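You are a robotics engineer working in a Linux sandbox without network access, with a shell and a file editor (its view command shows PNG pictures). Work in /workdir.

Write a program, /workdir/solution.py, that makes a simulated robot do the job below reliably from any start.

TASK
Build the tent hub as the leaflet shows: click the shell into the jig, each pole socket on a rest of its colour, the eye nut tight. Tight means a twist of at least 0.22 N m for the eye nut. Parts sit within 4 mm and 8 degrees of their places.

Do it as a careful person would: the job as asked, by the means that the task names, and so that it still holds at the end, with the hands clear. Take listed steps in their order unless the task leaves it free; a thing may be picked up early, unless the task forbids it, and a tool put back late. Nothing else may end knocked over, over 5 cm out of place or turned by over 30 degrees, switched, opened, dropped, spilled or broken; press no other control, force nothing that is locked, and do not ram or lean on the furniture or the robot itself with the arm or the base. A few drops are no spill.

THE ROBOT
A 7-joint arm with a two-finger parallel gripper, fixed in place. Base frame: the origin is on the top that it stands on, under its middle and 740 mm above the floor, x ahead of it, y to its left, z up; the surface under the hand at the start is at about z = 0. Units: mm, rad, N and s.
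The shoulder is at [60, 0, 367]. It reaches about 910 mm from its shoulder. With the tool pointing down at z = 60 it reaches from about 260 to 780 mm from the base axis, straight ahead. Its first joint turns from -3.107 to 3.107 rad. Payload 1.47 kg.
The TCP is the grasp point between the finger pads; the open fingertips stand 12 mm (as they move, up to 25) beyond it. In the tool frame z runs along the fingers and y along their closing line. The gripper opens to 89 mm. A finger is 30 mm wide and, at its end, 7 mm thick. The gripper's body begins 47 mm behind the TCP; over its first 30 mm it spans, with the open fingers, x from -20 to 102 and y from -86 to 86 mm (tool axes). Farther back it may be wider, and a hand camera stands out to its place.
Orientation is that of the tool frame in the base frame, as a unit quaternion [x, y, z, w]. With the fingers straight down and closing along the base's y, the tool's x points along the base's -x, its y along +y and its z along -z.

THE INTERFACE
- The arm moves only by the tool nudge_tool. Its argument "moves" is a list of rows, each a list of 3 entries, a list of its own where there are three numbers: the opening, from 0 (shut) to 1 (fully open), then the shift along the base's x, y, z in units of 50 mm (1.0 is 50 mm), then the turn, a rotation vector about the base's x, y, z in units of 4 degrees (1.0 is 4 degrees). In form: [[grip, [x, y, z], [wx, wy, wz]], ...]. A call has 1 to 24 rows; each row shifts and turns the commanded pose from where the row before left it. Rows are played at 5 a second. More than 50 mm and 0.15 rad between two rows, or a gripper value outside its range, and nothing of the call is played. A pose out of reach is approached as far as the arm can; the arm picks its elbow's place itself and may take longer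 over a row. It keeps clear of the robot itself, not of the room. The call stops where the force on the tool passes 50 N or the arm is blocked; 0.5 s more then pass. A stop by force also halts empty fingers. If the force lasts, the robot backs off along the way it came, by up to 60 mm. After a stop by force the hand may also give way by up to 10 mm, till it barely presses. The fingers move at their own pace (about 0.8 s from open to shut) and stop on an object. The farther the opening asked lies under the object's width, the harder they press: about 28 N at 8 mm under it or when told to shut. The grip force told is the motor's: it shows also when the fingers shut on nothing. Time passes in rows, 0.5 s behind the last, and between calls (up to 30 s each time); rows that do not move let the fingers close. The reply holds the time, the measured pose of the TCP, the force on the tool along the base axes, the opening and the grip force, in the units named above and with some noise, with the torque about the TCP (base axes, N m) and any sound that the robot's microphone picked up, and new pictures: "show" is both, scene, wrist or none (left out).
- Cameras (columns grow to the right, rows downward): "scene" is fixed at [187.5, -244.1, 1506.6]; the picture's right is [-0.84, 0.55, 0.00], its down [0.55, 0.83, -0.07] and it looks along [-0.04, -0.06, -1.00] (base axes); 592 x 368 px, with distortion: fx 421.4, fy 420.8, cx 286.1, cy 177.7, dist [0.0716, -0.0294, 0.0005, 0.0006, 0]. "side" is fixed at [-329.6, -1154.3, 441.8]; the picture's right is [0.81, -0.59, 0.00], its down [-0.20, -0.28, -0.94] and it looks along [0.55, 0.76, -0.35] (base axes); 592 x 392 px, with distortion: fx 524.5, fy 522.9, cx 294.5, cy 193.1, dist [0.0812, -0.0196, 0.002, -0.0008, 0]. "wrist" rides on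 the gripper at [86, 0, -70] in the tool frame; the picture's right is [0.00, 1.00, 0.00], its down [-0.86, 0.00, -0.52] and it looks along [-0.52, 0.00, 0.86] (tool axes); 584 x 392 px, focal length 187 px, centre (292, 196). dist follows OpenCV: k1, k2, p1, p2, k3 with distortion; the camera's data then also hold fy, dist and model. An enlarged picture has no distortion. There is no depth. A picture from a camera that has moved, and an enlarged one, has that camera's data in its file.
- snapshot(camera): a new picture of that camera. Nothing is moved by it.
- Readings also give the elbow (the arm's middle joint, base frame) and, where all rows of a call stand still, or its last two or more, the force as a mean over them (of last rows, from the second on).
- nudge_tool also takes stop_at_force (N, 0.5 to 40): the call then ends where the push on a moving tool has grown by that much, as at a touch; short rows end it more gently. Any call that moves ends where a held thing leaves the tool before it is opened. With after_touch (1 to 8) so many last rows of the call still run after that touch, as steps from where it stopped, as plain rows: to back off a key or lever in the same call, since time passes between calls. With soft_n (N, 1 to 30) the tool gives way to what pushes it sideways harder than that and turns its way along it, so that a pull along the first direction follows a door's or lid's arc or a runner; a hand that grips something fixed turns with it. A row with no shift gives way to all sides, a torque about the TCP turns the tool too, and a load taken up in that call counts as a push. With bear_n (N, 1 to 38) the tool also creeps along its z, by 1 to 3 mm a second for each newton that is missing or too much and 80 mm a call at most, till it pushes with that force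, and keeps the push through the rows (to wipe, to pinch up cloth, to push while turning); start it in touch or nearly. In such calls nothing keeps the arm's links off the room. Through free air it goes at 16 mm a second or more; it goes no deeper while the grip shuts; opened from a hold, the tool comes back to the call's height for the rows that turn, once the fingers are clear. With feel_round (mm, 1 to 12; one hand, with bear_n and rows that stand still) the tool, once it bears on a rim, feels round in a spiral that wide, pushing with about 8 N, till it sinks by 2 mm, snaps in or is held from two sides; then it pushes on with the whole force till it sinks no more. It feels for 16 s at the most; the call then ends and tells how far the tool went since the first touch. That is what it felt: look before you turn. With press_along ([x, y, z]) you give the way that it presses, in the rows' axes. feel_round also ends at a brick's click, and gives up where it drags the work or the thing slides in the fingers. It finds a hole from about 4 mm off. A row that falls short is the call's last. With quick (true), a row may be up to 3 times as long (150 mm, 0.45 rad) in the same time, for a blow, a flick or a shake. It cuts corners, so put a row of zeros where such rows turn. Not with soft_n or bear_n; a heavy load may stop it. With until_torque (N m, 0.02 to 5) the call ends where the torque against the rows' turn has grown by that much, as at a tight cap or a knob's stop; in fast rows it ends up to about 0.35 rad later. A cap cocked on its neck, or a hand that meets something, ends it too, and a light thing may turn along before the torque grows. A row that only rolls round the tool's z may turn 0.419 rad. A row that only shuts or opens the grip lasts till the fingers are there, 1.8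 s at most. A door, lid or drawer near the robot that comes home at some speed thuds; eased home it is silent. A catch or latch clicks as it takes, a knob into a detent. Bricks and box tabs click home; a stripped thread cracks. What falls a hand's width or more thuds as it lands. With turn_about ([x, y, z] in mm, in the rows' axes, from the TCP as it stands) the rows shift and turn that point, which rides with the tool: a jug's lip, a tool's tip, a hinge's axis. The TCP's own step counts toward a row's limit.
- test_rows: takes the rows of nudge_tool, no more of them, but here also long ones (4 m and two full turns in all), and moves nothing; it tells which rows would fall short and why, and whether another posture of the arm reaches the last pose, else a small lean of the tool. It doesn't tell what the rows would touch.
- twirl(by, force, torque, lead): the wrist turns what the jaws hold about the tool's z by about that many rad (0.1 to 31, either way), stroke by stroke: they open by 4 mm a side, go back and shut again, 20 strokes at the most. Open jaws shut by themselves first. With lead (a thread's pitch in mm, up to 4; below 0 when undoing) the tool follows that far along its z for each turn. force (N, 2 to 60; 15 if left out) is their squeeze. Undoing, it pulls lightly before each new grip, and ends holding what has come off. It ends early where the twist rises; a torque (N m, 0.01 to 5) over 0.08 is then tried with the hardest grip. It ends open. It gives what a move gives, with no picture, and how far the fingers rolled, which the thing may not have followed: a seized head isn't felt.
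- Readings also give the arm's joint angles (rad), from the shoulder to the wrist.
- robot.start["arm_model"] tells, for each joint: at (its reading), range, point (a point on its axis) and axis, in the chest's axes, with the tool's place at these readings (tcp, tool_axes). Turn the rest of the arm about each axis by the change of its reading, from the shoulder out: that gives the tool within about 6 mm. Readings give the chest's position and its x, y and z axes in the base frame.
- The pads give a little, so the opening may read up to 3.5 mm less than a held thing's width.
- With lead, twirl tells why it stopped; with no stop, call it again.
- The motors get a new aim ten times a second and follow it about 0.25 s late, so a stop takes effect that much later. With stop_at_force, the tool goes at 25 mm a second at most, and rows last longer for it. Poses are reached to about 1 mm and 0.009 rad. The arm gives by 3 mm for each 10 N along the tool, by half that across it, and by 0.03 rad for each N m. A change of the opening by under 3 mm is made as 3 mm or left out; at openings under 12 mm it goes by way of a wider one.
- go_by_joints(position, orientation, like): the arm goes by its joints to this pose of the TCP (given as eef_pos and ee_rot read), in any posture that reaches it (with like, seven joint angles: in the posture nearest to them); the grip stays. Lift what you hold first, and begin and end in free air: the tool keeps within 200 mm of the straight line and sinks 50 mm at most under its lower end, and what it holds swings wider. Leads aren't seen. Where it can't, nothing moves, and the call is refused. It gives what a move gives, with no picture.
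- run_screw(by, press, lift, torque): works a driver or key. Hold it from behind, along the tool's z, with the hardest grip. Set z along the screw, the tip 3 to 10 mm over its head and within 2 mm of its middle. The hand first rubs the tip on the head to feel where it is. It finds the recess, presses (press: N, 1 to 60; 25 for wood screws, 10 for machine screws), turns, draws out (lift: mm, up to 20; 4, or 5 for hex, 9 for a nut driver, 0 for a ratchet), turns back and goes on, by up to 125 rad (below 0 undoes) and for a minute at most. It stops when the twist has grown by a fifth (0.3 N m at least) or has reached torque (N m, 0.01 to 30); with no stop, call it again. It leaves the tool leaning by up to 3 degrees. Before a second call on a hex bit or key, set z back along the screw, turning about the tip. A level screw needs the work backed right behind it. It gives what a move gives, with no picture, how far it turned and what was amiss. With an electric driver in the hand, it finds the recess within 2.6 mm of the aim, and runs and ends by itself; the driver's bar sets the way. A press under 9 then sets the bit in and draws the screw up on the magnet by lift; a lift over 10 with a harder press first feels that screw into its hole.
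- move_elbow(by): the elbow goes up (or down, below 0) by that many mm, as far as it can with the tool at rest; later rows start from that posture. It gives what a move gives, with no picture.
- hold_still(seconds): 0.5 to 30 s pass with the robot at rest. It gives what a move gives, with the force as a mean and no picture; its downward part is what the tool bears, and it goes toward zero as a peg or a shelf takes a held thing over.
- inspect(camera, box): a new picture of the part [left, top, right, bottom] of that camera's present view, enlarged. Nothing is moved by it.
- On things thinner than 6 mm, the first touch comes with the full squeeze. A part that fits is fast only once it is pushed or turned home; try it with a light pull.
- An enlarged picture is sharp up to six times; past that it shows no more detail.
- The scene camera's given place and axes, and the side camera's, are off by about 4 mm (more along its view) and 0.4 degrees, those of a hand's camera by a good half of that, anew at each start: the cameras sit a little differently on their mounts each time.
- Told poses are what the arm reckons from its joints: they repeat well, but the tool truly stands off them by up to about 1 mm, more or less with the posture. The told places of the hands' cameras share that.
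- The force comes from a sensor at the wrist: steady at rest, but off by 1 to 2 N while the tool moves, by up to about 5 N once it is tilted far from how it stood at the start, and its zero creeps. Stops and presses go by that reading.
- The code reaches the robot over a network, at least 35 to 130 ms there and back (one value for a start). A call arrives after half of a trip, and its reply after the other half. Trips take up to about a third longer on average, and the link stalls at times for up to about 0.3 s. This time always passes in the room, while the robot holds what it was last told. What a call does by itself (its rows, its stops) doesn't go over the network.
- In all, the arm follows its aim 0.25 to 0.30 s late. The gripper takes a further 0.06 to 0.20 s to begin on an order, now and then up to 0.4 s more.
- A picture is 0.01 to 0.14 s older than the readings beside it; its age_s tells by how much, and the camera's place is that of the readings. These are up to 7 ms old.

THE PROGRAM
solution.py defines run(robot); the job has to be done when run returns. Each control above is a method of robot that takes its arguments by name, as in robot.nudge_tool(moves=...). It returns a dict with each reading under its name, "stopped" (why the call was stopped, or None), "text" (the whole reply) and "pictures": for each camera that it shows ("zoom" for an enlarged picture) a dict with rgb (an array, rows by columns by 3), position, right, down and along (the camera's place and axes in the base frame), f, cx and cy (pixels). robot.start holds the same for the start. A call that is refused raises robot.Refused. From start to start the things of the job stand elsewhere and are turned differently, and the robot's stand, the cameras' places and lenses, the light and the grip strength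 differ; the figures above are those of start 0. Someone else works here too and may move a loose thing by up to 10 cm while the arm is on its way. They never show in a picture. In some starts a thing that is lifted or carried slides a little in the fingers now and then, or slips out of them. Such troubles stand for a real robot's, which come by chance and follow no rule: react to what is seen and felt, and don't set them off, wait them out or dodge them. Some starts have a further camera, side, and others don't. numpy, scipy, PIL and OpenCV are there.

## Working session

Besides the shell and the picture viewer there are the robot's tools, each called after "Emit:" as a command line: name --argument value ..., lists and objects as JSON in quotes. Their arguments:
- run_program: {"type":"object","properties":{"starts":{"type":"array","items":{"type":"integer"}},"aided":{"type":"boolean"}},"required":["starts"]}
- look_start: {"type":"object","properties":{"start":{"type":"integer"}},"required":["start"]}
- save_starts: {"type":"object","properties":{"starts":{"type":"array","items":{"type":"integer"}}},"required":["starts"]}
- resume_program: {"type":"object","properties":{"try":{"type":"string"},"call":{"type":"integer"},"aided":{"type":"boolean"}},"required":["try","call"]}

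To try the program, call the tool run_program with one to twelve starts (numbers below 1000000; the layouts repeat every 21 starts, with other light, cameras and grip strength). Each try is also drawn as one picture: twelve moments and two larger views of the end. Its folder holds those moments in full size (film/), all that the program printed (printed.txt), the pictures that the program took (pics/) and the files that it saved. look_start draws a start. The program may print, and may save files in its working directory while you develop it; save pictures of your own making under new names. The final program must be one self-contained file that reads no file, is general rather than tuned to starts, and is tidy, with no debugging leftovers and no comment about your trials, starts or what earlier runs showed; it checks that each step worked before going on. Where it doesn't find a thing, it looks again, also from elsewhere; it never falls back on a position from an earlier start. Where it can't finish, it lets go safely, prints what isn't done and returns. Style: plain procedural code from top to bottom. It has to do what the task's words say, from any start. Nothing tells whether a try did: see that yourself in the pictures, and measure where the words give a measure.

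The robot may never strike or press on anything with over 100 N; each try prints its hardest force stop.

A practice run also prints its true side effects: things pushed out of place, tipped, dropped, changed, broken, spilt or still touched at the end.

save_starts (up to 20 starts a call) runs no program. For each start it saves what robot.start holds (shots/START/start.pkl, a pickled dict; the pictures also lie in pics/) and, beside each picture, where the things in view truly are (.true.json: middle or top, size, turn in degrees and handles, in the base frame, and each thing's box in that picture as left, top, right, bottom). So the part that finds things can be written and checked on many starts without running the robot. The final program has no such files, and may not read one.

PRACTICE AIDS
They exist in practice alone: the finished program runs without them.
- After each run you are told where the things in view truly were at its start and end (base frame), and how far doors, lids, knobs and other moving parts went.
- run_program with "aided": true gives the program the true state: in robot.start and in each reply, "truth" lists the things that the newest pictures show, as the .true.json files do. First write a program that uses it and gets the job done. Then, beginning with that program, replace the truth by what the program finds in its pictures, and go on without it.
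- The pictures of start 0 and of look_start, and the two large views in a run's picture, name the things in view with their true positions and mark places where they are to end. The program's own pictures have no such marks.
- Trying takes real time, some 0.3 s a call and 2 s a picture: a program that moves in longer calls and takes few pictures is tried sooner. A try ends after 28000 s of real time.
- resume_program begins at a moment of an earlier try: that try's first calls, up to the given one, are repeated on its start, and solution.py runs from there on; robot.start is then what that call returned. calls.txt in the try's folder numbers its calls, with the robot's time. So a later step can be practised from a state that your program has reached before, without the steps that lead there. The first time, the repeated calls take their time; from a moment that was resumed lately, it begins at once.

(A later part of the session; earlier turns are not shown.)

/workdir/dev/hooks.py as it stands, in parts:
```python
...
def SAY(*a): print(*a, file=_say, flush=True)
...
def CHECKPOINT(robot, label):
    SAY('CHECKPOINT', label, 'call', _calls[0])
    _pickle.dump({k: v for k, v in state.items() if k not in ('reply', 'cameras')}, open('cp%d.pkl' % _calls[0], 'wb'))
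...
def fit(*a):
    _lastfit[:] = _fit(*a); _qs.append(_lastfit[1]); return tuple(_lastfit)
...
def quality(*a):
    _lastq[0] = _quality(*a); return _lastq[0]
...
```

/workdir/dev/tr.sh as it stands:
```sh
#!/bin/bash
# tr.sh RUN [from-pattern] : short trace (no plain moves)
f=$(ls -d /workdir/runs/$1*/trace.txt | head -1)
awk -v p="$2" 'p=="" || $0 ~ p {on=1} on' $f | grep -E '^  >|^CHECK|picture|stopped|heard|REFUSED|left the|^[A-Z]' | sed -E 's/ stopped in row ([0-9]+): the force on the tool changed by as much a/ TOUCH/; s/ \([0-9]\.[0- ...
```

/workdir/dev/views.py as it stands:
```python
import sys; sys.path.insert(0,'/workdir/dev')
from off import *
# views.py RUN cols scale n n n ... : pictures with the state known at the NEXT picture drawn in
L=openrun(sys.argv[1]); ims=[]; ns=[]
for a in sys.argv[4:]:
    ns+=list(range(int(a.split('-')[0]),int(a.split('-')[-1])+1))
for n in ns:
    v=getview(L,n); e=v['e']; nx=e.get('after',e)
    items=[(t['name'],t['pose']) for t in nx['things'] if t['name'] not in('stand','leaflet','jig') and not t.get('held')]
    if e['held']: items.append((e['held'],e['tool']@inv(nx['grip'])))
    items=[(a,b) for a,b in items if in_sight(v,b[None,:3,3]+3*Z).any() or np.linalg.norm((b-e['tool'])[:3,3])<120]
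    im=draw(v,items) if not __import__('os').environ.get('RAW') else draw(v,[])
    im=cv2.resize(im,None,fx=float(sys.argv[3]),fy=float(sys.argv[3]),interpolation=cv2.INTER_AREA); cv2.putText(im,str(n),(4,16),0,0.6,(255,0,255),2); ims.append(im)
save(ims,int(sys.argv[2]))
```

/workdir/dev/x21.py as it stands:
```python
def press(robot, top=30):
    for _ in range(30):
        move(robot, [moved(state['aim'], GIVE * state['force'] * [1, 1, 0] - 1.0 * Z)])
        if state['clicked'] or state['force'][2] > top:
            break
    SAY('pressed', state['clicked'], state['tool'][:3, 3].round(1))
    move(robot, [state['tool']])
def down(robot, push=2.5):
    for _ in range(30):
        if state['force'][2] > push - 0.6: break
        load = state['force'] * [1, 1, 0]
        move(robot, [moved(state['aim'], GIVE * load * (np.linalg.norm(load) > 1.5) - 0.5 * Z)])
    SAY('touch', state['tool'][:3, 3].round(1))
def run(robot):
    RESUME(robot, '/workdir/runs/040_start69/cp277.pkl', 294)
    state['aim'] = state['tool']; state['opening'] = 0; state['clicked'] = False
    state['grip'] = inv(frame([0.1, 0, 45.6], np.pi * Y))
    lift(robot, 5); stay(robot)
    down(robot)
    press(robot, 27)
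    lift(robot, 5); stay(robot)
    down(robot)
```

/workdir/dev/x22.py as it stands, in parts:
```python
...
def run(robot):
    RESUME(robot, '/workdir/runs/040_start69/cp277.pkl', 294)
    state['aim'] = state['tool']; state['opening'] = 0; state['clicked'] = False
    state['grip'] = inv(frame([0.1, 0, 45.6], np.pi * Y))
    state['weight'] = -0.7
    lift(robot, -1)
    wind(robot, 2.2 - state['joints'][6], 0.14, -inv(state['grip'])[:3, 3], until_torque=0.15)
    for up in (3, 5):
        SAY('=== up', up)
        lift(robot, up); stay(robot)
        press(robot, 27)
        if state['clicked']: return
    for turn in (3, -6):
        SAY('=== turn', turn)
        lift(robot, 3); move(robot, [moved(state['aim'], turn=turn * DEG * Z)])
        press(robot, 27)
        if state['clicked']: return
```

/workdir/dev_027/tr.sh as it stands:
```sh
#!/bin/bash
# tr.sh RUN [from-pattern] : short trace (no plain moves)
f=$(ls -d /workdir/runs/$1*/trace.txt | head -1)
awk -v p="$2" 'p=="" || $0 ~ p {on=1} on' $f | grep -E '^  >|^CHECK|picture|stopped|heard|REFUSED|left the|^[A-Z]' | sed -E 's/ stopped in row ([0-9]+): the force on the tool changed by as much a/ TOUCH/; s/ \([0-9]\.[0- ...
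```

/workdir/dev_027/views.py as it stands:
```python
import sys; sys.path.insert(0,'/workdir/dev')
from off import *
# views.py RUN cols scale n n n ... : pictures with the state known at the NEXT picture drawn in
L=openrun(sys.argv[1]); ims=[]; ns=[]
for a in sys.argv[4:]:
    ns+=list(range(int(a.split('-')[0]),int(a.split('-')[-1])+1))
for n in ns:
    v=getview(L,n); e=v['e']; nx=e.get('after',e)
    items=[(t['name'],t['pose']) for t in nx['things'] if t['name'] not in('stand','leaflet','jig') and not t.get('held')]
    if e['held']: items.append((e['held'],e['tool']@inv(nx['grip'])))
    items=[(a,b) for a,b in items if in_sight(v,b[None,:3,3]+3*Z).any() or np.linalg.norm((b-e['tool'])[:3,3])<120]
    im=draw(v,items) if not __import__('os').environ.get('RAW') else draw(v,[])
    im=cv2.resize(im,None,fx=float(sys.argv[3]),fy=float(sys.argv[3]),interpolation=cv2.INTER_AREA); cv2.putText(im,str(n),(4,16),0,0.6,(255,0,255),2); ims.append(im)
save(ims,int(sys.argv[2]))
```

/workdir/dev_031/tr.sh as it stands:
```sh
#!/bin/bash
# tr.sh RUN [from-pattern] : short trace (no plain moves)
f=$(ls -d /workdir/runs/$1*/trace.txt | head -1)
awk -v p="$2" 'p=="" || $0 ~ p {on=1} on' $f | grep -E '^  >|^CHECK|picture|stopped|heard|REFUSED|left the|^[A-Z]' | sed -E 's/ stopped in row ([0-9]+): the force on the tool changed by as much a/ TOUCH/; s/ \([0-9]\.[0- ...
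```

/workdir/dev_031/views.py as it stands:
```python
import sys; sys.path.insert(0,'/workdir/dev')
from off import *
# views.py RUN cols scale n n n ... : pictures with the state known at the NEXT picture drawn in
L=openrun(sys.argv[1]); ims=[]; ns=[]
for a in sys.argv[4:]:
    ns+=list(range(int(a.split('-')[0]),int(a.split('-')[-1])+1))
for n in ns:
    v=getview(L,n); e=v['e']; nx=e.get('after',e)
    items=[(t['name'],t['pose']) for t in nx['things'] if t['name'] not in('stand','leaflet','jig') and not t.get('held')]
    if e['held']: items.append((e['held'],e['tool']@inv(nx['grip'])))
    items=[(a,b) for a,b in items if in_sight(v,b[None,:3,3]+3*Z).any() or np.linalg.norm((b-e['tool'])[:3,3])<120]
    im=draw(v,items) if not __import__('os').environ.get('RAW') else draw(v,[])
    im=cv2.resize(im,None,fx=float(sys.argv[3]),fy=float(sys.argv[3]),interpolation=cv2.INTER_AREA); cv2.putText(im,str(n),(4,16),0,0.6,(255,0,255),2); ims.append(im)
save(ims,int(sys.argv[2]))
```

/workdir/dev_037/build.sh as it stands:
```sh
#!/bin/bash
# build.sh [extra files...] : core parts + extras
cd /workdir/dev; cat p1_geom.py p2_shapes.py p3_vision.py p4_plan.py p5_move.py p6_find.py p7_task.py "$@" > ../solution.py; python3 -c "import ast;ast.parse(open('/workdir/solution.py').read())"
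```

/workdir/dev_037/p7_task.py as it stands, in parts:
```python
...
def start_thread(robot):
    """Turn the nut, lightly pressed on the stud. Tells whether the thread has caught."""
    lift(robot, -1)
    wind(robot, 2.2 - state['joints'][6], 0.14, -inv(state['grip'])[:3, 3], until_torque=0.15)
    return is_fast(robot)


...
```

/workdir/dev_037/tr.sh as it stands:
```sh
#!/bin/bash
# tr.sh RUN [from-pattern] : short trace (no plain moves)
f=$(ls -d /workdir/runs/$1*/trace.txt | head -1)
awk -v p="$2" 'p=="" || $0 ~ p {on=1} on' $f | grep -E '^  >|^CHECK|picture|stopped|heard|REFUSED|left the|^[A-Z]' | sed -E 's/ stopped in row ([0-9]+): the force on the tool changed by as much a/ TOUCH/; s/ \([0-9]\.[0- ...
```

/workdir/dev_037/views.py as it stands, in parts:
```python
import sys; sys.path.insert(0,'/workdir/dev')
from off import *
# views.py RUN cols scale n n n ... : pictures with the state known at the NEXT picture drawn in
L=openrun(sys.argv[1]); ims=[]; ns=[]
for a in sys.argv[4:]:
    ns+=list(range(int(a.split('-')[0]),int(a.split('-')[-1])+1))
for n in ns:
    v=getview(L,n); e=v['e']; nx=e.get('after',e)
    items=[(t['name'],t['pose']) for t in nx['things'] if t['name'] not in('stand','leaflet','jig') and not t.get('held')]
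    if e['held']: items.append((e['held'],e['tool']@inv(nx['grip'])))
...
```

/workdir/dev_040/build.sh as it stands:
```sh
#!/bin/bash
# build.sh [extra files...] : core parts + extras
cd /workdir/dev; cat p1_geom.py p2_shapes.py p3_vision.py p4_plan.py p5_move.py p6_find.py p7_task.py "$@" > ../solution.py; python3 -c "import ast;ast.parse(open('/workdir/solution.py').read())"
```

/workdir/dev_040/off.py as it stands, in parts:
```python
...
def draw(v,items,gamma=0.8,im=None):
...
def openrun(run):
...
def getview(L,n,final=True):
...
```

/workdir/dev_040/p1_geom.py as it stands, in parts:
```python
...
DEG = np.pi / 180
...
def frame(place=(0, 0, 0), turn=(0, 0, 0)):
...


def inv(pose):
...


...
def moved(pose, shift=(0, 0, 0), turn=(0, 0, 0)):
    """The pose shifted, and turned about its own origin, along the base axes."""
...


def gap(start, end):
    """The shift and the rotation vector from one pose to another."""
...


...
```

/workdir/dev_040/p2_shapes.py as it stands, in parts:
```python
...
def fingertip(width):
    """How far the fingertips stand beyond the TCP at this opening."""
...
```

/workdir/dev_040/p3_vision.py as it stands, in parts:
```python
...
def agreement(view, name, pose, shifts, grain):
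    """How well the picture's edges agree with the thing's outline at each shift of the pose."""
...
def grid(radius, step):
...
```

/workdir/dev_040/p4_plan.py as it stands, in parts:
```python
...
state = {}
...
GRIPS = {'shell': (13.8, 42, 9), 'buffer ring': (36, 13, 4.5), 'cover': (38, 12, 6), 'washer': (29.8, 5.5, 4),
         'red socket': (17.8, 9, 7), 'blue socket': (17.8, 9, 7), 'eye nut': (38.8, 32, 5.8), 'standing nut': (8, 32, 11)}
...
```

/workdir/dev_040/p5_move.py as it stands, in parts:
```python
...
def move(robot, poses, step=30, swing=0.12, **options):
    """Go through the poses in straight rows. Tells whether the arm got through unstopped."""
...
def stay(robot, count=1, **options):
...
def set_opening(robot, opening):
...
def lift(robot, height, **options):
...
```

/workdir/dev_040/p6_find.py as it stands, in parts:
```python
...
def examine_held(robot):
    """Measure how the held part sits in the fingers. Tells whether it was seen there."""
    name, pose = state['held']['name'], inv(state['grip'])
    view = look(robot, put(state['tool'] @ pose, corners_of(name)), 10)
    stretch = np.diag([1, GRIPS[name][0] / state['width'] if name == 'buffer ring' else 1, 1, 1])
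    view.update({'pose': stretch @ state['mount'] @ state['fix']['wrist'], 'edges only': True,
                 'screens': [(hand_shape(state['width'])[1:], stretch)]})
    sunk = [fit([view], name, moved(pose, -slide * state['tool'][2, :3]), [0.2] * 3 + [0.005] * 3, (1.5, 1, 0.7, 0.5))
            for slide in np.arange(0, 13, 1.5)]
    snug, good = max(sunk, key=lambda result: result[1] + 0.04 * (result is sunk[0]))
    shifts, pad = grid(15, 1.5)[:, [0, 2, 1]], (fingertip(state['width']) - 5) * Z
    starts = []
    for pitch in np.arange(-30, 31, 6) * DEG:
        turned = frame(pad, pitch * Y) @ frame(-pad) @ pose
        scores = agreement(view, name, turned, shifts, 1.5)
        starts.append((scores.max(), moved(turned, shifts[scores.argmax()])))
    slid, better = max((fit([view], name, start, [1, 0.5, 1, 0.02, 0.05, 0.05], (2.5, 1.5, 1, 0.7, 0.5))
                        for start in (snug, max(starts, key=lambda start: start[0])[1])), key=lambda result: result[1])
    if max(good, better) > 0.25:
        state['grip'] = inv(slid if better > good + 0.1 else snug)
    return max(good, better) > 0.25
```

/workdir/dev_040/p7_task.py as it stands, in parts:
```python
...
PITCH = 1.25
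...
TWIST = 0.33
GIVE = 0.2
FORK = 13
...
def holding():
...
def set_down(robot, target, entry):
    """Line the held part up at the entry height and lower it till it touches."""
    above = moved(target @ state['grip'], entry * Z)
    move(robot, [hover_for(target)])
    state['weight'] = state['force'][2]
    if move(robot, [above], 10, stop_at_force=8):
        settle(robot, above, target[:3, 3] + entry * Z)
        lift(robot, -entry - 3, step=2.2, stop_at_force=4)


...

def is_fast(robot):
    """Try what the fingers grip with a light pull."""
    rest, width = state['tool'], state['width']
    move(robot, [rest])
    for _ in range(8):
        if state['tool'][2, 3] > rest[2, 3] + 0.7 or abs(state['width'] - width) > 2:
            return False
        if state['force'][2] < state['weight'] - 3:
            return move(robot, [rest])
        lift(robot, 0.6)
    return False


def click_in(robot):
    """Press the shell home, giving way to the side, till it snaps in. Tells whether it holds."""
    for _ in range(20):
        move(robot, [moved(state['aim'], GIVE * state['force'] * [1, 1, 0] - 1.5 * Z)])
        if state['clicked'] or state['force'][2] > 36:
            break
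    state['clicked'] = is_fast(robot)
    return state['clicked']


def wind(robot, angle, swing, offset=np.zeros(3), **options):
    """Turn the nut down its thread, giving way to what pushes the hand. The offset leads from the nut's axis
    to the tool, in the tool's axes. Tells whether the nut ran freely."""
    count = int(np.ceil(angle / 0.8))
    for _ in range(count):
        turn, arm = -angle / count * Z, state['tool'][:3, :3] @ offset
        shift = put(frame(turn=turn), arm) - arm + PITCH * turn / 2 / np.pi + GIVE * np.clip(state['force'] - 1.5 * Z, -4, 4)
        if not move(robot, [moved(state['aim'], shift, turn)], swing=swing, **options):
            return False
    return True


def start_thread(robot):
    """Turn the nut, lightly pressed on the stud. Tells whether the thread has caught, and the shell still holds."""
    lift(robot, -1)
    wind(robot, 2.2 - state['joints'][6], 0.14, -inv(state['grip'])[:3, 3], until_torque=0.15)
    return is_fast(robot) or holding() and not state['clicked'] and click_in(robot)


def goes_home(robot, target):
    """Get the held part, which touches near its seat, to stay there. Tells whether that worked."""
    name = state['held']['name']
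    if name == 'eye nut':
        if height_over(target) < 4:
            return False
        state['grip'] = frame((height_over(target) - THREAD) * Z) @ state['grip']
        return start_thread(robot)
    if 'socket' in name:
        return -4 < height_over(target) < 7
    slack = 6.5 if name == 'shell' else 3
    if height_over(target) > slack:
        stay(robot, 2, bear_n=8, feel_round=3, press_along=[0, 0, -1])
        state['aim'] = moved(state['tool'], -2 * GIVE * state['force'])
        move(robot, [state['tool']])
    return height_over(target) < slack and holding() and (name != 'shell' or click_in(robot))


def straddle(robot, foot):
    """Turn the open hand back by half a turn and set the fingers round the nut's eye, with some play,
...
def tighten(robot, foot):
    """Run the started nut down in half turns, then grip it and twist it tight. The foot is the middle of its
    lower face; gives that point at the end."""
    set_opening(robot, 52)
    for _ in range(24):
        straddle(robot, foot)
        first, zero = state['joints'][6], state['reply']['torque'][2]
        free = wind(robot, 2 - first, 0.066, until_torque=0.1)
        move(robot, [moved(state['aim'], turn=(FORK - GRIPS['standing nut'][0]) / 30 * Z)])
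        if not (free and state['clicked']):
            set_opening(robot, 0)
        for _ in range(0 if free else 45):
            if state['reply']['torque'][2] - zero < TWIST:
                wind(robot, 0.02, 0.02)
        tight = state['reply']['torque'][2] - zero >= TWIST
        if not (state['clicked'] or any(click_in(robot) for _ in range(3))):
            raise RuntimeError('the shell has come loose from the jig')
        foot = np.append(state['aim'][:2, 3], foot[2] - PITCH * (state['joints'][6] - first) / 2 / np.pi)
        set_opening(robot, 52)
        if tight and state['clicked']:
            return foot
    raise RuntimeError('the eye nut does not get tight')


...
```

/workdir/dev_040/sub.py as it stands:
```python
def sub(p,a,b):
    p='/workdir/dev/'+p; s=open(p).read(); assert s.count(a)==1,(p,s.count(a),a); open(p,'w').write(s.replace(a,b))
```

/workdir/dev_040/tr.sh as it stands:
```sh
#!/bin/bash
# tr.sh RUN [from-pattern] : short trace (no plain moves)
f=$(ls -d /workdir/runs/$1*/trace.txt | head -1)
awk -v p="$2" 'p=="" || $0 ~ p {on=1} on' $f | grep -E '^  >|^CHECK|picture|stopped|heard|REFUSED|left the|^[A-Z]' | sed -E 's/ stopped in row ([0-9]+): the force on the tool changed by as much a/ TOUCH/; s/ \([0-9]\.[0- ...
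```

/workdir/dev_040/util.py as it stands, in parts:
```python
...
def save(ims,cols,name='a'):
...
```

```bash
cd /workdir; grep -n -B22 -A3 '^385 ' runs/031_start23/trace.txt | cut -c1-130; python3 - <<'EOF'
s=open('dev/x21.py').read()
s=s[:s.index("    lift(robot, 5); stay(robot)")]+'''    state['weight'] = -0.7
    lift(robot, -1)
    wind(robot, 2.2 - state['joints'][6], 0.14, -inv(state['grip'])[:3, 3], until_torque=0.15)
    foot = (state['tool'] @ inv(state['grip']))[:3, 3]
    set_opening(robot, 52)
    for _ in range(24):
        straddle(robot, foot)
        first, zero = state['joints'][6], state['reply']['torque'][2]
        free = wind(robot, 2 - first, 0.066, until_torque=0.1)
        move(robot, [moved(state['aim'], turn=(FORK - GRIPS['standing nut'][0]) / 30 * Z)])
        if not free:
            set_opening(robot, 0)
        for _ in range(0 if free else 45):
            if state['reply']['torque'][2] - zero < TWIST:
                wind(robot, 0.02, 0.02)
        tight = state['reply']['torque'][2] - zero >= TWIST
        if tight: break
        foot = np.append(state['aim'][:2, 3], foot[2] - PITCH * (state['joints'][6] - first) / 2 / np.pi)
        set_opening(robot, 52)
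    CHECKPOINT(robot, 'tight')
    for turn in (0, 1.5, 1.5, 1.5, 1.5):
        SAY('=== turn', turn)
        lift(robot, 3); move(robot, [moved(state['aim'], turn=turn * DEG * Z)])
        SAY('j7', state['joints'][6] / DEG)
        press(robot, 27)
        if state['clicked']: return
'''
open('dev/x23.py','w').write(s)
EOF
cd dev; ./build.sh x23.py hooks.py
```

```text
505-364 nudge 12 {'until_torque': 0.1} t668 [452.9 -42.1 109.1] F [0.9, 1.6, 0.3] T 0.01 w 8.0 27.4   
506-365 nudge 1  t669 [451.9 -41.6 108.6] F [-0.2, 0.3, -0.2] T 0.02 w 51.7 0.1   mean force: [-0.01, 0.54, -0.22]
507-366 nudge 24  t674 [452.4 -43.2 109.5] F [-0.1, 0.3, -0.4] T 0.02 w 51.7 0.0   
508-367 nudge 1  t675 [452.4 -43.2 109.3] F [-0.2, 0.3, -0.2] T 0.02 w 51.7 0.2   
509-368 nudge 1  t677 [452. -43. 109.] F [-1.5, 1.7, -0.4] T 0.03 w 8.0 27.6   mean force: [-0.69, 0.77, -0.19]
510-369 nudge 12 {'until_torque': 0.1} t681 [451.5 -42.5 108.7] F [-0.7, 0.4, -0.3] T 0.02 w 8.0 27.7   
511-370 nudge 12 {'until_torque': 0.1} t685 [451.8 -42.  108.6] F [-1.5, 2.8, 0.5] T 0.09 w 8.0 28.0   
512-371 nudge 12 {'until_torque': 0.1} t686 [451.8 -41.9 108.6] F [-0.9, 1.0, 0.5] T -0.01 w 8.0 28.1  stopped in row 4: the torqu
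513-372 nudge 1  t687 [452.  -41.8 108.6] F [-0.2, 0.9, 0.8] T 0.07 w 8.0 28.1   
514-373 nudge 1  t688 [452.  -41.7 108.6] F [-0.7, 0.6, 0.2] T 0.23 w 8.0 28.1   
515-374 nudge 1  t689 [452.  -41.7 108.6] F [-0.1, 0.3, -0.3] T 0.24 w 8.0 27.9   
516-375 nudge 1  t690 [452.  -41.7 108.6] F [0.3, -2.1, 2.1] T 0.26 w 8.0 27.4   
517-376 nudge 1  t690 [452.  -41.7 108.6] F [-0.7, -0.4, 2.9] T 0.19 w 8.0 27.7   
518-377 nudge 1  t691 [452.  -41.7 108.6] F [2.8, 0.7, -0.4] T 0.31 w 8.0 27.5   
519-378 nudge 1  t692 [452.  -41.7 108.6] F [-0.4, 0.2, 2.9] T 0.25 w 8.0 27.8   
520-379 nudge 1  t693 [452.1 -41.6 108.6] F [-0.3, 0.0, 3.0] T 0.27 w 8.0 28.1   
521-380 nudge 1  t694 [452.1 -41.6 108.6] F [0.8, -0.2, -0.2] T 0.38 w 8.0 27.6   
522-  > tighten end [453.  -43.7  62.8] (0.3s)
523-381 nudge 1  t694 [452.1 -41.6 108.6] F [-1.9, 0.2, 5.5] T 0.22 w 8.0 28.0   
524-382 nudge 1  t695 [452.1 -41.6 108.6] F [-3.1, 0.2, 8.4] T 0.15 w 8.0 27.9   
525-383 nudge 1  t696 [452.1 -41.6 108.5] F [-2.8, -0.1, 12.3] T 0.26 w 8.0 27.7   
526-384 nudge 1  t697 [452.1 -41.6 108.5] F [-4.1, 0.1, 15.3] T 0.24 w 8.0 28.5   
527:385 nudge 1  t698 [452.1 -41.7 108.6] F [-4.9, 1.2, 19.9] T 0.14 w 8.0 27.7   heard: snap
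528-386 nudge 11  t701 [452.  -41.6 108.6] F [3.2, 0.4, -2.0] T 0.11 w 8.0 27.9   
529-387 nudge 1  t702 [452.6 -41.6 111. ] F [0.0, 0.2, -0.4] T 0.02 w 51.7 0.0   mean force: [0.78, 0.24, -1.73]
530-388 nudge 5  t704 [452.5 -41.3 168.6] F [-0.3, 0.4, -0.6] T 0.02 w 51.7 0.1   
```

Emit:
resume_program --try "040_start69" --call 294

```text
start 69: the program ran to its end; ended at 849 s after 144 calls; force stops 0; side effects: hub nut is still touched; picture: runs/044_start69/film.png
truly, at the start (base frame, mm): buffer ring middle [340.0, -245.0, 9.0], turned 107.0 degrees; blue pole socket middle [167.0, 258.0, 9.0], turned 18.0 degrees; blue pole socket middle [246.0, -198.0, 9.0], turned -160.0 degrees; blue pole socket middle [482.0, 48.0, 9.0], turned -46.0 degrees; blue pole socket middle [359.0, 173.0, 9.0], turned 145.0 degrees; red pole socket middle [238.0, 89.0, 17.0], turned 45.0 degrees; red pole socket middle [322.0, 4.0, 17.0], turned 45.0 degrees; hub cover middle [741.0, -476.0, 9.0], turned -134.0 degrees; thick washer middle [667.0, -414.0, 4.0], turned 58.0 degrees; hub shell middle [683.0, -229.0, 33.0], turned -106.0 degrees; eye nut middle [439.0, -356.0, 9.0], turned 11.0 degrees; socket rest middle [283.0, 50.0, 9.0], turned -45.0 degrees; leaflet middle [780.0, -3.0, 133.0], turned -46.0 degrees
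truly, at the end (base frame, mm): blue pole socket middle [555.0, -132.0, 26.0], turned 16.0 degrees; blue pole socket middle [440.0, -99.0, 26.0], turned 136.0 degrees; blue pole socket middle [536.0, -198.0, 26.0], turned -44.0 degrees; blue pole socket middle [507.0, -82.0, 26.0], turned 76.0 degrees; red pole socket middle [421.0, -165.0, 26.0], turned -164.0 degrees; red pole socket middle [469.0, -214.0, 26.0], turned -104.0 degrees; hub cover middle [488.0, -148.0, 45.0], turned -122.0 degrees; thick washer middle [487.0, -148.0, 58.0], turned 88.0 degrees; hub shell middle [488.0, -148.0, 38.0], turned -108.0 degrees; eye nut middle [488.0, -148.0, 88.0], turned 98.0 degrees; socket rest middle [283.0, 50.0, 9.0], turned -45.0 degrees; leaflet middle [780.0, -3.0, 133.0], turned -46.0 degrees
```

```bash
cd /workdir; grep -B22 -A100 'CHECKPOINT' runs/044*/trace.txt | cut -c1-130 
```

```text
405 nudge 1  t812 [ 489.1 -149.   109.3] F [0.7, -0.6, 0.0] T -0.02 w 52.1 0.1   
406 nudge 1  t813 [ 489.1 -149.1  109.3] F [0.6, -0.5, 0.1] T -0.01 w 12.7 0.1   mean force: [0.5, -0.54, 0.09]
407 nudge 11 {'until_torque': 0.1} t817 [ 489.1 -149.1  108.9] F [-0.2, 0.5, -0.2] T 0.01 w 13.2 0.4   
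408 nudge 11 {'until_torque': 0.1} t820 [ 489.5 -149.3  108.7] F [0.8, 0.8, 0.2] T 0.03 w 13.5 1.1   
409 nudge 11 {'until_torque': 0.1} t823 [ 489.2 -149.8  108.6] F [0.3, -0.9, 0.2] T 0.04 w 13.5 2.1   
410 nudge 11 {'until_torque': 0.1} t824 [ 489.2 -149.6  108.2] F [0.7, -0.7, -0.1] T -0.02 w 13.2 0.1  stopped in row 5: the torqu
411 nudge 2  t826 [ 489.  -149.5  108.1] F [0.5, -0.6, 0.3] T -0.02 w 13.2 0.1   
412 nudge 1  t827 [ 488.8 -149.8  108.2] F [0.0, -0.5, 0.1] T -0.03 w 8.1 28.1   mean force: [0.09, -0.54, 0.28]
413 nudge 1  t828 [ 488.8 -149.5  108.2] F [0.4, -0.1, 0.4] T -0.02 w 8.1 27.4   
414 nudge 1  t828 [ 488.9 -149.5  108.2] F [0.4, 0.0, 0.4] T 0.05 w 8.1 27.7   
415 nudge 1  t829 [ 489.1 -149.7  108.3] F [-0.5, -0.3, 2.7] T 0.12 w 8.1 27.8   
416 nudge 1  t830 [ 488.9 -149.6  108.2] F [-1.1, -0.2, 2.9] T 0.12 w 8.1 27.8   
417 nudge 1  t831 [ 488.9 -149.8  108.3] F [0.3, -1.0, 0.4] T 0.21 w 8.1 27.9   
418 nudge 1  t832 [ 488.9 -149.8  108.2] F [0.2, -0.6, 0.1] T 0.2 w 8.1 27.5   
419 nudge 1  t832 [ 488.8 -149.9  108.2] F [0.0, 1.2, 2.7] T 0.21 w 8.1 27.5   
420 nudge 1  t833 [ 488.7 -149.9  108.2] F [0.6, -0.2, 0.3] T 0.22 w 8.1 27.9   
421 nudge 1  t834 [ 488.7 -149.9  108.2] F [-0.3, 0.0, 3.0] T 0.25 w 8.1 27.8   
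422 nudge 1  t835 [ 488.7 -149.9  108.2] F [0.1, 0.0, 0.6] T 0.15 w 8.1 28.0   
423 nudge 1  t836 [ 488.7 -149.9  108.2] F [-0.7, 0.3, 3.0] T 0.3 w 8.1 27.7   
424 nudge 1  t837 [ 488.7 -149.8  108.2] F [0.4, -0.6, 0.6] T 0.28 w 8.1 28.0   
425 nudge 1  t838 [ 488.7 -149.8  108.2] F [-0.4, -0.6, 0.3] T 0.28 w 8.1 28.0   
426 nudge 1  t838 [ 488.7 -149.8  108.2] F [-1.2, -0.2, 2.9] T 0.39 w 8.1 28.2   
CHECKPOINT tight call 426
=== turn 0
427 nudge 1  t839 [ 488.6 -149.8  108.2] F [2.3, -1.5, -5.4] T 0.28 w 8.1 27.7   
j7 42.398876839680916
428 nudge 1  t840 [ 488.7 -149.8  108.2] F [-1.5, 0.4, -2.6] T 0.22 w 8.1 27.5   
429 nudge 1  t841 [ 488.7 -149.9  108.2] F [-1.7, 0.5, 0.0] T 0.19 w 8.1 27.6   
430 nudge 1  t842 [ 488.7 -149.9  108.2] F [-2.0, 2.4, 1.9] T 0.22 w 8.1 28.2   
431 nudge 1  t842 [ 488.7 -149.9  108.2] F [-3.2, 1.4, 4.2] T 0.16 w 8.1 27.4   
432 nudge 1  t843 [ 488.7 -149.9  108.2] F [-2.4, 0.8, 5.6] T 0.17 w 8.1 27.5   
433 nudge 1  t844 [ 488.6 -149.8  108.2] F [-1.0, 1.4, 6.7] T 0.14 w 8.1 27.5   
434 nudge 1  t845 [ 488.6 -149.8  108.1] F [-3.0, 1.0, 9.6] T 0.2 w 8.1 28.1   
435 nudge 1  t846 [ 488.6 -149.8  108.1] F [-2.7, 2.2, 11.3] T 0.09 w 8.1 27.5   
436 nudge 1  t847 [ 488.5 -149.8  108.1] F [-0.9, 1.2, 10.5] T 0.05 w 8.1 27.8   
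437 nudge 1  t847 [ 488.5 -149.8  108.1] F [-3.0, 0.6, 13.3] T 0.19 w 8.1 27.8   
438 nudge 1  t848 [ 488.5 -149.9  108.2] F [-2.7, 1.7, 17.6] T 0.08 w 8.1 27.3   heard: snap
pressed True [ 487.5 -150.5  108.1]
439 nudge 1  t849 [ 488.6 -149.9  108.2] F [0.4, 2.2, 0.0] T 0.06 w 8.1 27.5   
```

```bash
cd /workdir
cat dev/sub.py; cat > /tmp/e1.py <<'EOF'
import sys; sys.path.insert(0,'/workdir/dev')
from sub import sub
f='p7_task.py'
sub(f,'''        lift(robot, -entry - 3, step=2.2, stop_at_force=4)
''','''        lift(robot, -entry - 3, step=0.9 if state['held']['name'] == 'eye nut' else 2.2, stop_at_force=4)
''')
s=open('/workdir/dev/p7_task.py').read()
a=s.index('def is_fast'); b=s.index('def wind')
s=s[:a]+'''def is_fast(robot):
    """Try what the fingers grip with a light pull, less than the hub's weight if the shell is not clicked in."""
    rest, width = state['tool'], state['width']
    move(robot, [rest])
    for _ in range(10):
        if state['force'][2] < state['weight'] - (3 if state['clicked'] else 1.6):
            return move(robot, [rest])
        if state['tool'][2, 3] > rest[2, 3] + 1.5 or abs(state['width'] - width) > 2:
            break
        lift(robot, 0.6)
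    return False


def click_in(robot):
    """Press the shell home, giving way to the side. Tells whether it was heard to snap in."""
    for _ in range(20):
        move(robot, [moved(state['aim'], GIVE * state['force'] * [1, 1, 0] - 1.5 * Z)])
        if state['clicked'] or state['force'][2] > 36:
            break
    move(robot, [state['tool']])
    return state['clicked']


'''+s[b:]
open('/workdir/dev/p7_task.py','w').write(s)
sub(f,'''Tells whether the thread has caught, and the shell still holds."""''','''Tells whether the thread has caught."""''')
sub(f,'''    return is_fast(robot) or holding() and not state['clicked'] and click_in(robot)
''','''    return is_fast(robot)
''')
sub(f,"(name != 'shell' or click_in(robot))","(name != 'shell' or click_in(robot) and is_fast(robot))")
sub(f,'''        if not (free and state['clicked']):
            set_opening(robot, 0)
        for _ in range(0 if free else 45):
            if state['reply']['torque'][2] - zero < TWIST:
                wind(robot, 0.02, 0.02)
        tight = state['reply']['torque'][2] - zero >= TWIST
        if not (state['clicked'] or any(click_in(robot) for _ in range(3))):
            raise RuntimeError('the shell has come loose from the jig')
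''','''        if not free:
            set_opening(robot, 0)
            for _ in range(45):
                if state['reply']['torque'][2] - zero < TWIST:
                    wind(robot, 0.02, 0.02)
        tight = not free and state['reply']['torque'][2] - zero >= TWIST
        if tight and not (state['clicked'] or any(click_in(robot) for _ in range(3))):
            raise RuntimeError('the shell has come loose from the jig')
''')
sub(f,'''then grip it and twist it tight. The foot is the middle of its
    lower face; gives that point at the end."""''','''then grip it and twist it tight. A shell that has popped out is pressed
    home again through the tight nut. The foot is the middle of the nut's lower face; gives that point at the end."""''')
EOF
python3 /tmp/e1.py; grep -n "def sub" -A8 dev/sub.py
```

```text
def sub(p,a,b):
    p='/workdir/dev/'+p; s=open(p).read(); assert s.count(a)==1,(p,s.count(a),a); open(p,'w').write(s.replace(a,b))
1:def sub(p,a,b):
2-    p='/workdir/dev/'+p; s=open(p).read(); assert s.count(a)==1,(p,s.count(a),a); open(p,'w').write(s.replace(a,b))
```

```bash
cd /workdir; cat > /tmp/e2.py <<'EOF'
import sys; sys.path.insert(0,'/workdir/dev')
from sub import sub
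f='p6_find.py'
s=open('/workdir/dev/'+f).read()
a=s.index("    shifts, pad = grid(15, 1.5)")
s=s[:a]+'''    shifts, pad = grid(15, 1.5)[:, [0, 2, 1]], (fingertip(state['width']) - 5) * Z
    starts = []
    for pitch in np.arange(-30, 31, 6) * DEG:
        turned = frame(pad, pitch * Y) @ frame(-pad) @ pose
        scores = agreement(view, name, turned, shifts, 1.5) - 0.008 * np.linalg.norm(shifts, axis=1)
        starts.append((scores.max(), moved(turned, shifts[scores.argmax()])))
    starts = [snug] + [start for _, start in sorted(starts, key=lambda start: -start[0])[:3]]
    slid, better = max((fit([view], name, start, [1, 0.5, 1, 0.02, 0.05, 0.05], (2.5, 1.5, 1, 0.7, 0.5)) for start in starts),
                       key=lambda result: result[1] - 0.012 * np.linalg.norm(gap(pose, result[0])[0]))
    if max(good, better) > 0.25:
        state['grip'] = inv(slid if better > good + 0.1 else snug)
    return max(good, better) > 0.25
'''
open('/workdir/dev/'+f,'w').write(s)
EOF
python3 /tmp/e2.py; cat > dev/t_held2.py <<'EOF'
import sys; sys.path.insert(0,'/workdir/dev')
from off import *
from multiprocessing import Pool
def one(run):
    global look
    out=[]; L=openrun(run); state.update(L['state']); n=0
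    for i,e in enumerate(L['log']):
        if not e['held'] or 'after' not in e: continue
        v=getview(L,i); look=lambda *a: v; n+=1
        state.update(held=dict(name=e['held']),grip=e['grip'],tool=e['tool'],width=e['width'])
        examine_held(None)
        new,old,was=inv(state['grip']),inv(e['after']['grip']),inv(e['grip'])
        d,t=gap(old,new)
        if np.linalg.norm(d)>0.4 or np.linalg.norm(t)>1*DEG:
            out.append('%s p%d %s old %s %s new %s %s'%(run,i,e['held'],gap(was,old)[0].round(1),(gap(was,old)[1]/DEG).round(1),gap(was,new)[0].round(1),(gap(was,new)[1]/DEG).round(1)))
    return n,out
runs=[d.split('/')[-2] for p in ('037','038','039','040') for d in sorted(glob.glob(f'/workdir/runs/{p}*/log.pkl'))]
with Pool(4) as p:
    R=p.map(one,runs)
print(sum(r[0] for r in R)); print('\n'.join(l for r in R for l in r[1]))
EOF
nproc; time OMP_NUM_THREADS=1 python3 dev/t_held2.py
```

```text
2multiprocessing.pool.RemoteTraceback: 
"""
Traceback (most recent call last):
  File "/workdir/dev/t_held2.py", line 11, in one
    examine_held(None)
    ~~~~~~~~~~~~^^^^^^
  File "p6_find", line 276, in examine_held
  File "p5_move", line 96, in look
  File "p5_move", line 78, in camera_view
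KeyError: 'cameras'
"""

The above exception was the direct cause of the following exception:

Traceback (most recent call last):
  File "/workdir/dev/t_held2.py", line 19, in <module>
    R=p.map(one,runs)
KeyError: 'cameras'

real	0m0.895s
user	0m0.820s
sys	0m0.152s
```

```bash
cd /workdir; sed -i 's/^from off import \*/import off\nfrom off import */; s/    global look//; s/look=lambda/off.look=lambda/; s/Pool(4)/Pool(2)/' dev/t_held2.py;  time OMP_NUM_THREADS=1 python3 dev/t_held2.py
```

```text
451
038_start44 p28 red socket old [0.  0.1 0. ] [0. 0. 0.] new [0.6 0.  4.7] [0.  8.5 0.7]
038_start44 p58 eye nut old [  5.2   0.  -10.2] [-0.1 -2.5 -0.4] new [-0. -0. -0.] [ 0. -0. -0.]
038_start49 p68 eye nut old [ 1.4  0.  -4.7] [-0.3  0.4 -0.4] new [-0.2  0.  -0.7] [-0.2  6.1 -0.5]
038_start49 p69 eye nut old [-1.2  0.   1. ] [ 0.3  6.2 -0.1] new [-0.3 -0.1 -0.7] [ 0.3  5.6 -0.1]
040_start55 p53 eye nut old [0.3 0.8 3.5] [-0.  -1.7  1.4] new [0.8 1.1 1.9] [-0.  -0.5  1.9]
040_start57 p70 eye nut old [ 0.1 -0.   0. ] [0.  0.1 0. ] new [ 1.9 -0.  -1.4] [0.3 5.2 1.3]
040_start57 p71 eye nut old [ 1.9  0.1 -5.6] [0.1 6.5 1. ] new [ 1.2  0.1 -3.8] [ 0.1 10.4  0.6]
040_start64 p63 washer old [-2.1 -0.2  3.8] [-0.1 -0.6 -0.5] new [ 0.3 -0.2  2.2] [-0.1  5.2 -0.5]
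040_start65 p49 cover old [-2.3  0.1 -0.3] [-0.1 -0.2 -0.2] new [-1.7  0.1 -0.8] [-0.1  0.1 -0.3]
040_start68 p24 shell old [-1.3  0.   1. ] [-0.1  0.  -0.1] new [-0.2  0.  -0. ] [-0.   0.2  0. ]
040_start68 p56 washer old [-7.9 -0.   5.7] [ 0.  -5.8  0. ] new [-2.1 -0.  -0.1] [-0.1 -0.6  0. ]
040_start68 p62 eye nut old [ -0.9  -0.2 -13.3] [0.2 0.9 0.4] new [-4.4 -0.6 -7.6] [ 0.8 -0.5  0.6]
040_start68 p63 eye nut old [  0.6  -0.  -11.9] [-0.1 -6.1  0.1] new [-3.  -0.4 -4.6] [ 0.6 -0.4  0.3]
040_start68 p64 eye nut old [ -0.5   0.  -13.7] [-0.  -3.7 -0.1] new [-4.3 -0.4 -6.6] [ 0.7 -1.8  0.3]
040_start68 p68 eye nut old [ -1.3  -0.1 -13.4] [0.1 0.5 0.4] new [-4.8 -0.4 -7.7] [ 0.5 -0.7  0.8]
040_start68 p69 eye nut old [  0.3   0.  -13.3] [-0.   0.5 -0. ] new [-3.3 -0.3 -7.5] [ 0.5 -1.   0.3]
real	1m24.791s
user	2m26.323s
sys	0m2.518s
```

```bash
cd /workdir; for r in 038_start44 038_start49 040_start57 038_start46; do echo == $r; W=170 dev/tr.sh $r 'pick eye nut seat True' | head -14; done; grep -c 'examine_held eye nut' runs/03[7-9]*/trace.txt runs/040*/trace.txt | sed 's/runs.//; s/.trace.txt//' | tr '\n' ' '
```

```text
== 038_start44
  > pick eye nut seat True
[p57]   > examine_held eye nut True [-0.   0.  45.5] change [-0.   0.1 -0. ] turn [-0. -0. -0.] q [0.58 0.58 0.61 0.57]
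268 nudge 10 {'stop_at_force': 4} t495 [453.1 -43.2 118. ] F [-0.1, 0.3, 0.4] T 0.0 w 8.0 27.9  TOUCH 
  > set_down left 11.3 part [452.9 -44.   72.7] tilt 0.2 yaw -45.5 target [452.1 -43.6  61.4] tilt 0.0 yaw -45.2
276 nudge 4  t509 [452.4 -41.2 119.6] F [0.2, 0.0, -1.6] T 0.01 w 8.0 28.2   heard: pop
278 go_by_joints REFUSED it found no way there; nothing moved
278 go_by_joints REFUSED it found no way there; nothing moved
278 go_by_joints REFUSED it found no way there; nothing moved
278 go_by_joints REFUSED it found no way there; nothing moved
278 go_by_joints REFUSED it found no way there; nothing moved
[p58]   > examine_held eye nut True [ 5.1  0.1 38.4] change [  5.2   0.  -10.2] turn [-0.1 -2.5 -0.4] q [0.45 0.45 0.51 0.62]
[p59]   > examine_held eye nut True [ 5.2  0.1 38.4] change [0. 0. 0.] turn [0. 0. 0.] q [0.61 0.61 0.62 0.6 ]
284 nudge 5 {'stop_at_force': 8} t523 [ 547.2 -305.8  103.2] F [-1.2, 0.6, -1.3] T 0.02 w 8.0 27.8  TOUCH 
  > set_down left 65.2 part [ 543.5 -312.6   65.2] tilt 0.5 yaw 60.3 target [ 540.1 -311.4    0. ] tilt 0.0 yaw 60.0
== 038_start49
  > pick eye nut seat True
[p66]   > examine_held eye nut True [ 0.4  0.1 46.7] change [ 0.1 -0.   1.5] turn [-0.1  0.  -0. ] q [0.5  0.57 0.58 0.53]
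288 nudge 10 {'stop_at_force': 4} t542 [ 240.1 -251.2  121.1] F [-0.3, 0.3, 0.2] T 0.0 w 8.0 28.1  TOUCH 
  > set_down left 13.1 part [ 239.9 -249.8   74.5] tilt 0.1 yaw -90.0 target [ 239.8 -249.9   61.4] tilt 0.0 yaw -90.1
[p67]   > examine_held eye nut True [ 0.4  0.1 51.6] change [-0. -0. -0.] turn [-0.  -0.  -0.1] q [0.48 0.48 0.54 0.57]
306 nudge 10 {'stop_at_force': 4} t575 [ 240.3 -251.   121.2] F [0.6, 0.3, 0.3] T 0.01 w 8.0 28.1  TOUCH 
  > set_down left 8.3 part [ 240.  -249.8   69.7] tilt 0.1 yaw -90.2 target [ 239.8 -249.9   61.4] tilt 0.0 yaw -90.1
[p68]   > examine_held eye nut True [ 1.8  0.1 47. ] change [ 1.4  0.  -4.7] turn [-0.3  0.4 -0.4] q [0.44 0.44 0.56 0.57]
322 nudge 10 {'stop_at_force': 4} t606 [ 241.  -252.9  120.9] F [0.3, -0.6, 0.2] T 0.0 w 8.0 27.4  TOUCH 
  > set_down left 12.6 part [ 240.5 -250.5   74. ] tilt 0.0 yaw -90.1 target [ 239.8 -249.9   61.4] tilt 0.0 yaw -90.1
[p69]   > examine_held eye nut True [ 0.6  0.1 52.3] change [-1.2  0.   1. ] turn [ 0.3  6.2 -0.1] q [0.45 0.45 0.58 0.6 ]
338 nudge 7 {'stop_at_force': 4} t635 [ 120.5 -514.1   50.3] F [0.1, -0.8, -0.1] T 0.02 w 8.0 28.3  TOUCH 
  > set_down left -1.7 part [ 125.6 -513.6   -1.7] tilt 0.3 yaw 0.1 target [ 125.4 -512.3    0. ] tilt 0.0 yaw 0.0
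  > plan_pick eye nut seat cost 0.1 [ 125.7 -513.4   44.5] tilt 0.3 yaw -179.9 op 20
== 040_start57
  > pick eye nut seat True
[p70]   > examine_held eye nut True [-7.1 -0.1 46. ] change [ 0.1 -0.   0. ] turn [0.  0.1 0. ] q [0.52 0.53 0.61 0.58]
315 nudge 10 {'stop_at_force': 4} t584 [ 288.9 -254.4  122.2] F [0.5, 0.4, 0.7] T 0.02 w 8.1 28.3  TOUCH 
  > set_down left 14.2 part [ 289.4 -250.3   75.6] tilt 0.1 yaw 75.0 target [ 289.4 -249.8   61.4] tilt 0.0 yaw 74.9
329 go_by_joints REFUSED it found no way there; nothing moved
330 go_by_joints REFUSED it found no way there; nothing moved
330 go_by_joints REFUSED it found no way there; nothing moved
330 go_by_joints REFUSED it found no way there; nothing moved
330 go_by_joints REFUSED it found no way there; nothing moved
[p71]   > examine_held eye nut True [-6.6 -0.1 46.2] change [ 1.9  0.1 -5.6] turn [0.1 6.5 1. ] q [0.38 0.38 0.46 0.6 ]
335 nudge 7 {'stop_at_force': 4} t620 [ 174.6 -479.2   50.5] F [0.6, 0.1, 0.7] T 0.01 w 8.1 27.9  TOUCH 
  > set_down left 3.7 part [ 175.  -477.4    3.7] tilt 0.2 yaw -139.9 target [ 175.  -476.9    0. ] tilt 0.0 yaw -140.0
  > plan_pick eye nut seat cost 0.0 [ 174.8 -477.4   49.8] tilt 0.2 yaw -139.9 op 20
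CHECKPOINT handle eye nut call 337
== 038_start46
  > pick eye nut seat True
[p61]   > examine_held eye nut True [-0.1  0.  46. ] change [-0.  -0.1 -0. ] turn [ 0. -0.  0.] q [0.54 0.54 0.56 0.55]
311 nudge 10 {'stop_at_force': 4} t581 [ 467.4 -240.   117. ] F [-0.3, -0.2, -0.8] T 0.0 w 8.1 27.7  TOUCH 
  > set_down left 9.5 part [ 466.1 -240.7   70.9] tilt 0.3 yaw -61.0 target [ 466.6 -241.3   61.4] tilt 0.0 yaw -60.7
313 nudge 5 {'until_torque': 0.15} t584 [ 467.3 -240.5  115. ] F [-0.7, 0.7, -1.1] T 0.04 w 8.1 27.7   heard: pop
446 nudge 11 {'until_torque': 0.1} t873 [ 467.2 -240.5  106.3] F [0.4, 0.1, 0.0] T -0.01 w 13.3 0.0  stopped in row 5: the torque grew by the amount asked; the c 
  > tighten end [ 466.2 -241.1   61. ]
037_start26:2 037_start32:2 037_start36:2 037_start37:2 037_start38:1 037_start39:0 037_start40:0 037_start51:7 038_start42:2 038_start44:6 038_start46:2 038_start49:6 038_start56:3 038_start59:3 038_start60:2 038_start61:2 039_start43:2 039_start45:3 039_start47:2 039_start48:2 039_start50:3 039_start52:2 039_start53:2 039_start54:2 040_start55:3 040_start57:4 040_start58:2 040_start63:3 040_start64:2 040_start65:2 040_start66:2 040_start67:2 040_start68:9 040_start69:2 040_start70:2 040_start72:0 
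```

```bash
cd /workdir; python3 dev/views.py 038_start49 3 0.9 67-69; cp pics/a.png pics/b.png; python3 dev/views.py 040_start57 3 0.9 69-71; python3 -c "
import cv2,numpy as np
cv2.imwrite('pics/a.png',np.vstack([cv2.imread('pics/b.png'),cv2.imread('pics/a.png')]))"
```

```text
(no output)
```

View /workdir/pics/a.png

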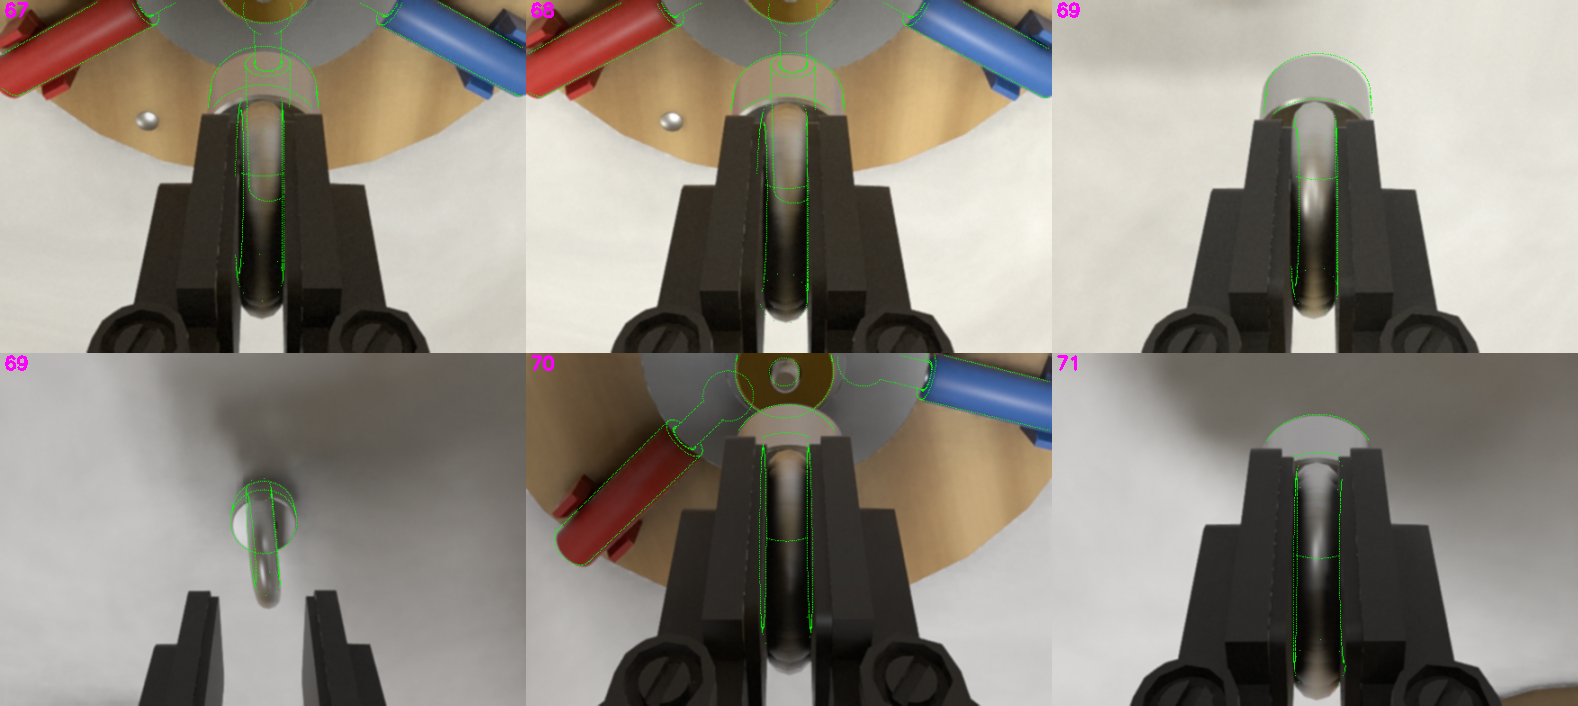

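```bash
cd /workdir; W=190 dev/tr.sh 038_start44 'picture 28' | head -5; W=190 dev/tr.sh 040_start64 'picture 63' | head -6;  W=190 dev/tr.sh 040_start65 'picture 49' | head -6; cat > dev/t_h3.py <<'EOF'
import sys; sys.path.insert(0,'/workdir/dev')
import off
from off import *
ims=[]
for run,i in (('038_start44',28),('040_start64',63)):
    L=openrun(run); state.update(L['state']); e=L['log'][i]; v=getview(L,i); off.look=lambda *a: v
    state.update(held=dict(name=e['held']),grip=e['grip'],tool=e['tool'],width=e['width'])
    examine_held(None)
    for g in (e['after']['grip'],state['grip']):
        print(run, quality(v,e['held'],inv(g))); ims.append(draw(v,[(e['held'],inv(g))]))
save(ims,2)
EOF
python3 dev/t_h3.py
```

```text
[p28]   > examine_held red socket True [ 0.7  0.  21.6] change [0.  0.1 0. ] turn [0. 0. 0.] q [0.36 0.36 0.43 0.44]
110 nudge 13 {'stop_at_force': 4} t241 [389.7 -59.1  53.4] F [0.1, -0.2, -0.7] T -0.02 w 18.1 27.9  stopped in row 11: the force on the tool changed by as much  
  > set_down left 6.4 part [385.6 -61.3  32.3] tilt 88.7 yaw -165.2 target [385.4 -61.3  26. ] tilt 88.5 yaw -165.2
[p29]   > in_place red socket True q 0.49 off [-0.  0.  0.] turn [-0.1  0.3 -0.4]
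  > plan_pick blue socket seat cost 5.6 [203.5 -24.9  31.1] tilt 21.0 yaw -20.3 op 29.8
[p63]   > examine_held washer True [-18.9  -0.2  30.3] change [-2.1 -0.2  3.8] turn [-0.1 -0.6 -0.5] q [0.41 0.62 0.75 0.75]
253 nudge 13 {'stop_at_force': 4} t497 [483.7 -77.9 102.8] F [0.0, 0.1, 0.2] T -0.02 w 29.3 27.9  TOUCH 
  > set_down left 13.8 part [487.4 -77.5  67.5] tilt 0.4 yaw -0.4 target [487.7 -77.6  53.7] tilt 0.0 yaw -0.3
254 nudge 2 {'bear_n': 8, 'feel_round': 3, 'press_along': array([ 0,  0, -1])} t500 [483.2 -77.9  85.9] F [-0.5, -0.1, 0.7] T 0.0 w 29.3 28.8  stopped in row 2: it sank and bears again, or i
[p64]   > in_place washer True q 0.70 off [-0.8  0.2 -0.1] turn [ 0.  0. -0.]
  > plan_pick eye nut stand cost 7.5 [ 662.9 -349.3   28. ] tilt 56.0 yaw -11.3 op 50.8
[p49]   > examine_held cover True [-18.7   0.2  30.1] change [-2.3  0.1 -0.3] turn [-0.1 -0.2 -0.2] q [0.23 0.23 0.59 0.6 ]
206 nudge 21 {'stop_at_force': 4} t381 [454.9 -42.7  71.1] F [-0.4, -0.8, 0.7] T 0.05 w 37.6 27.9  stopped in row 21: the force on the tool changed by as much  
  > set_down left -0.4 part [453.2 -42.2  35.8] tilt 0.0 yaw 14.9 target [453.3 -42.1  36.2] tilt 0.0 yaw 15.1
[p50]   > in_place cover True q 0.64 off [ 0.   0.1 -0.1] turn [-0.1  0.1  0. ]
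  > plan_pick washer seat cost 3.6 [ 449.9 -252.5   26.4] tilt 0.0 yaw -110.0 op 41.8
CHECKPOINT handle washer call 209
038_start44 0.35943314916857816
038_start44 0.5878393920335647
040_start64 0.7534044339929381
040_start64 0.7501726873169342
```

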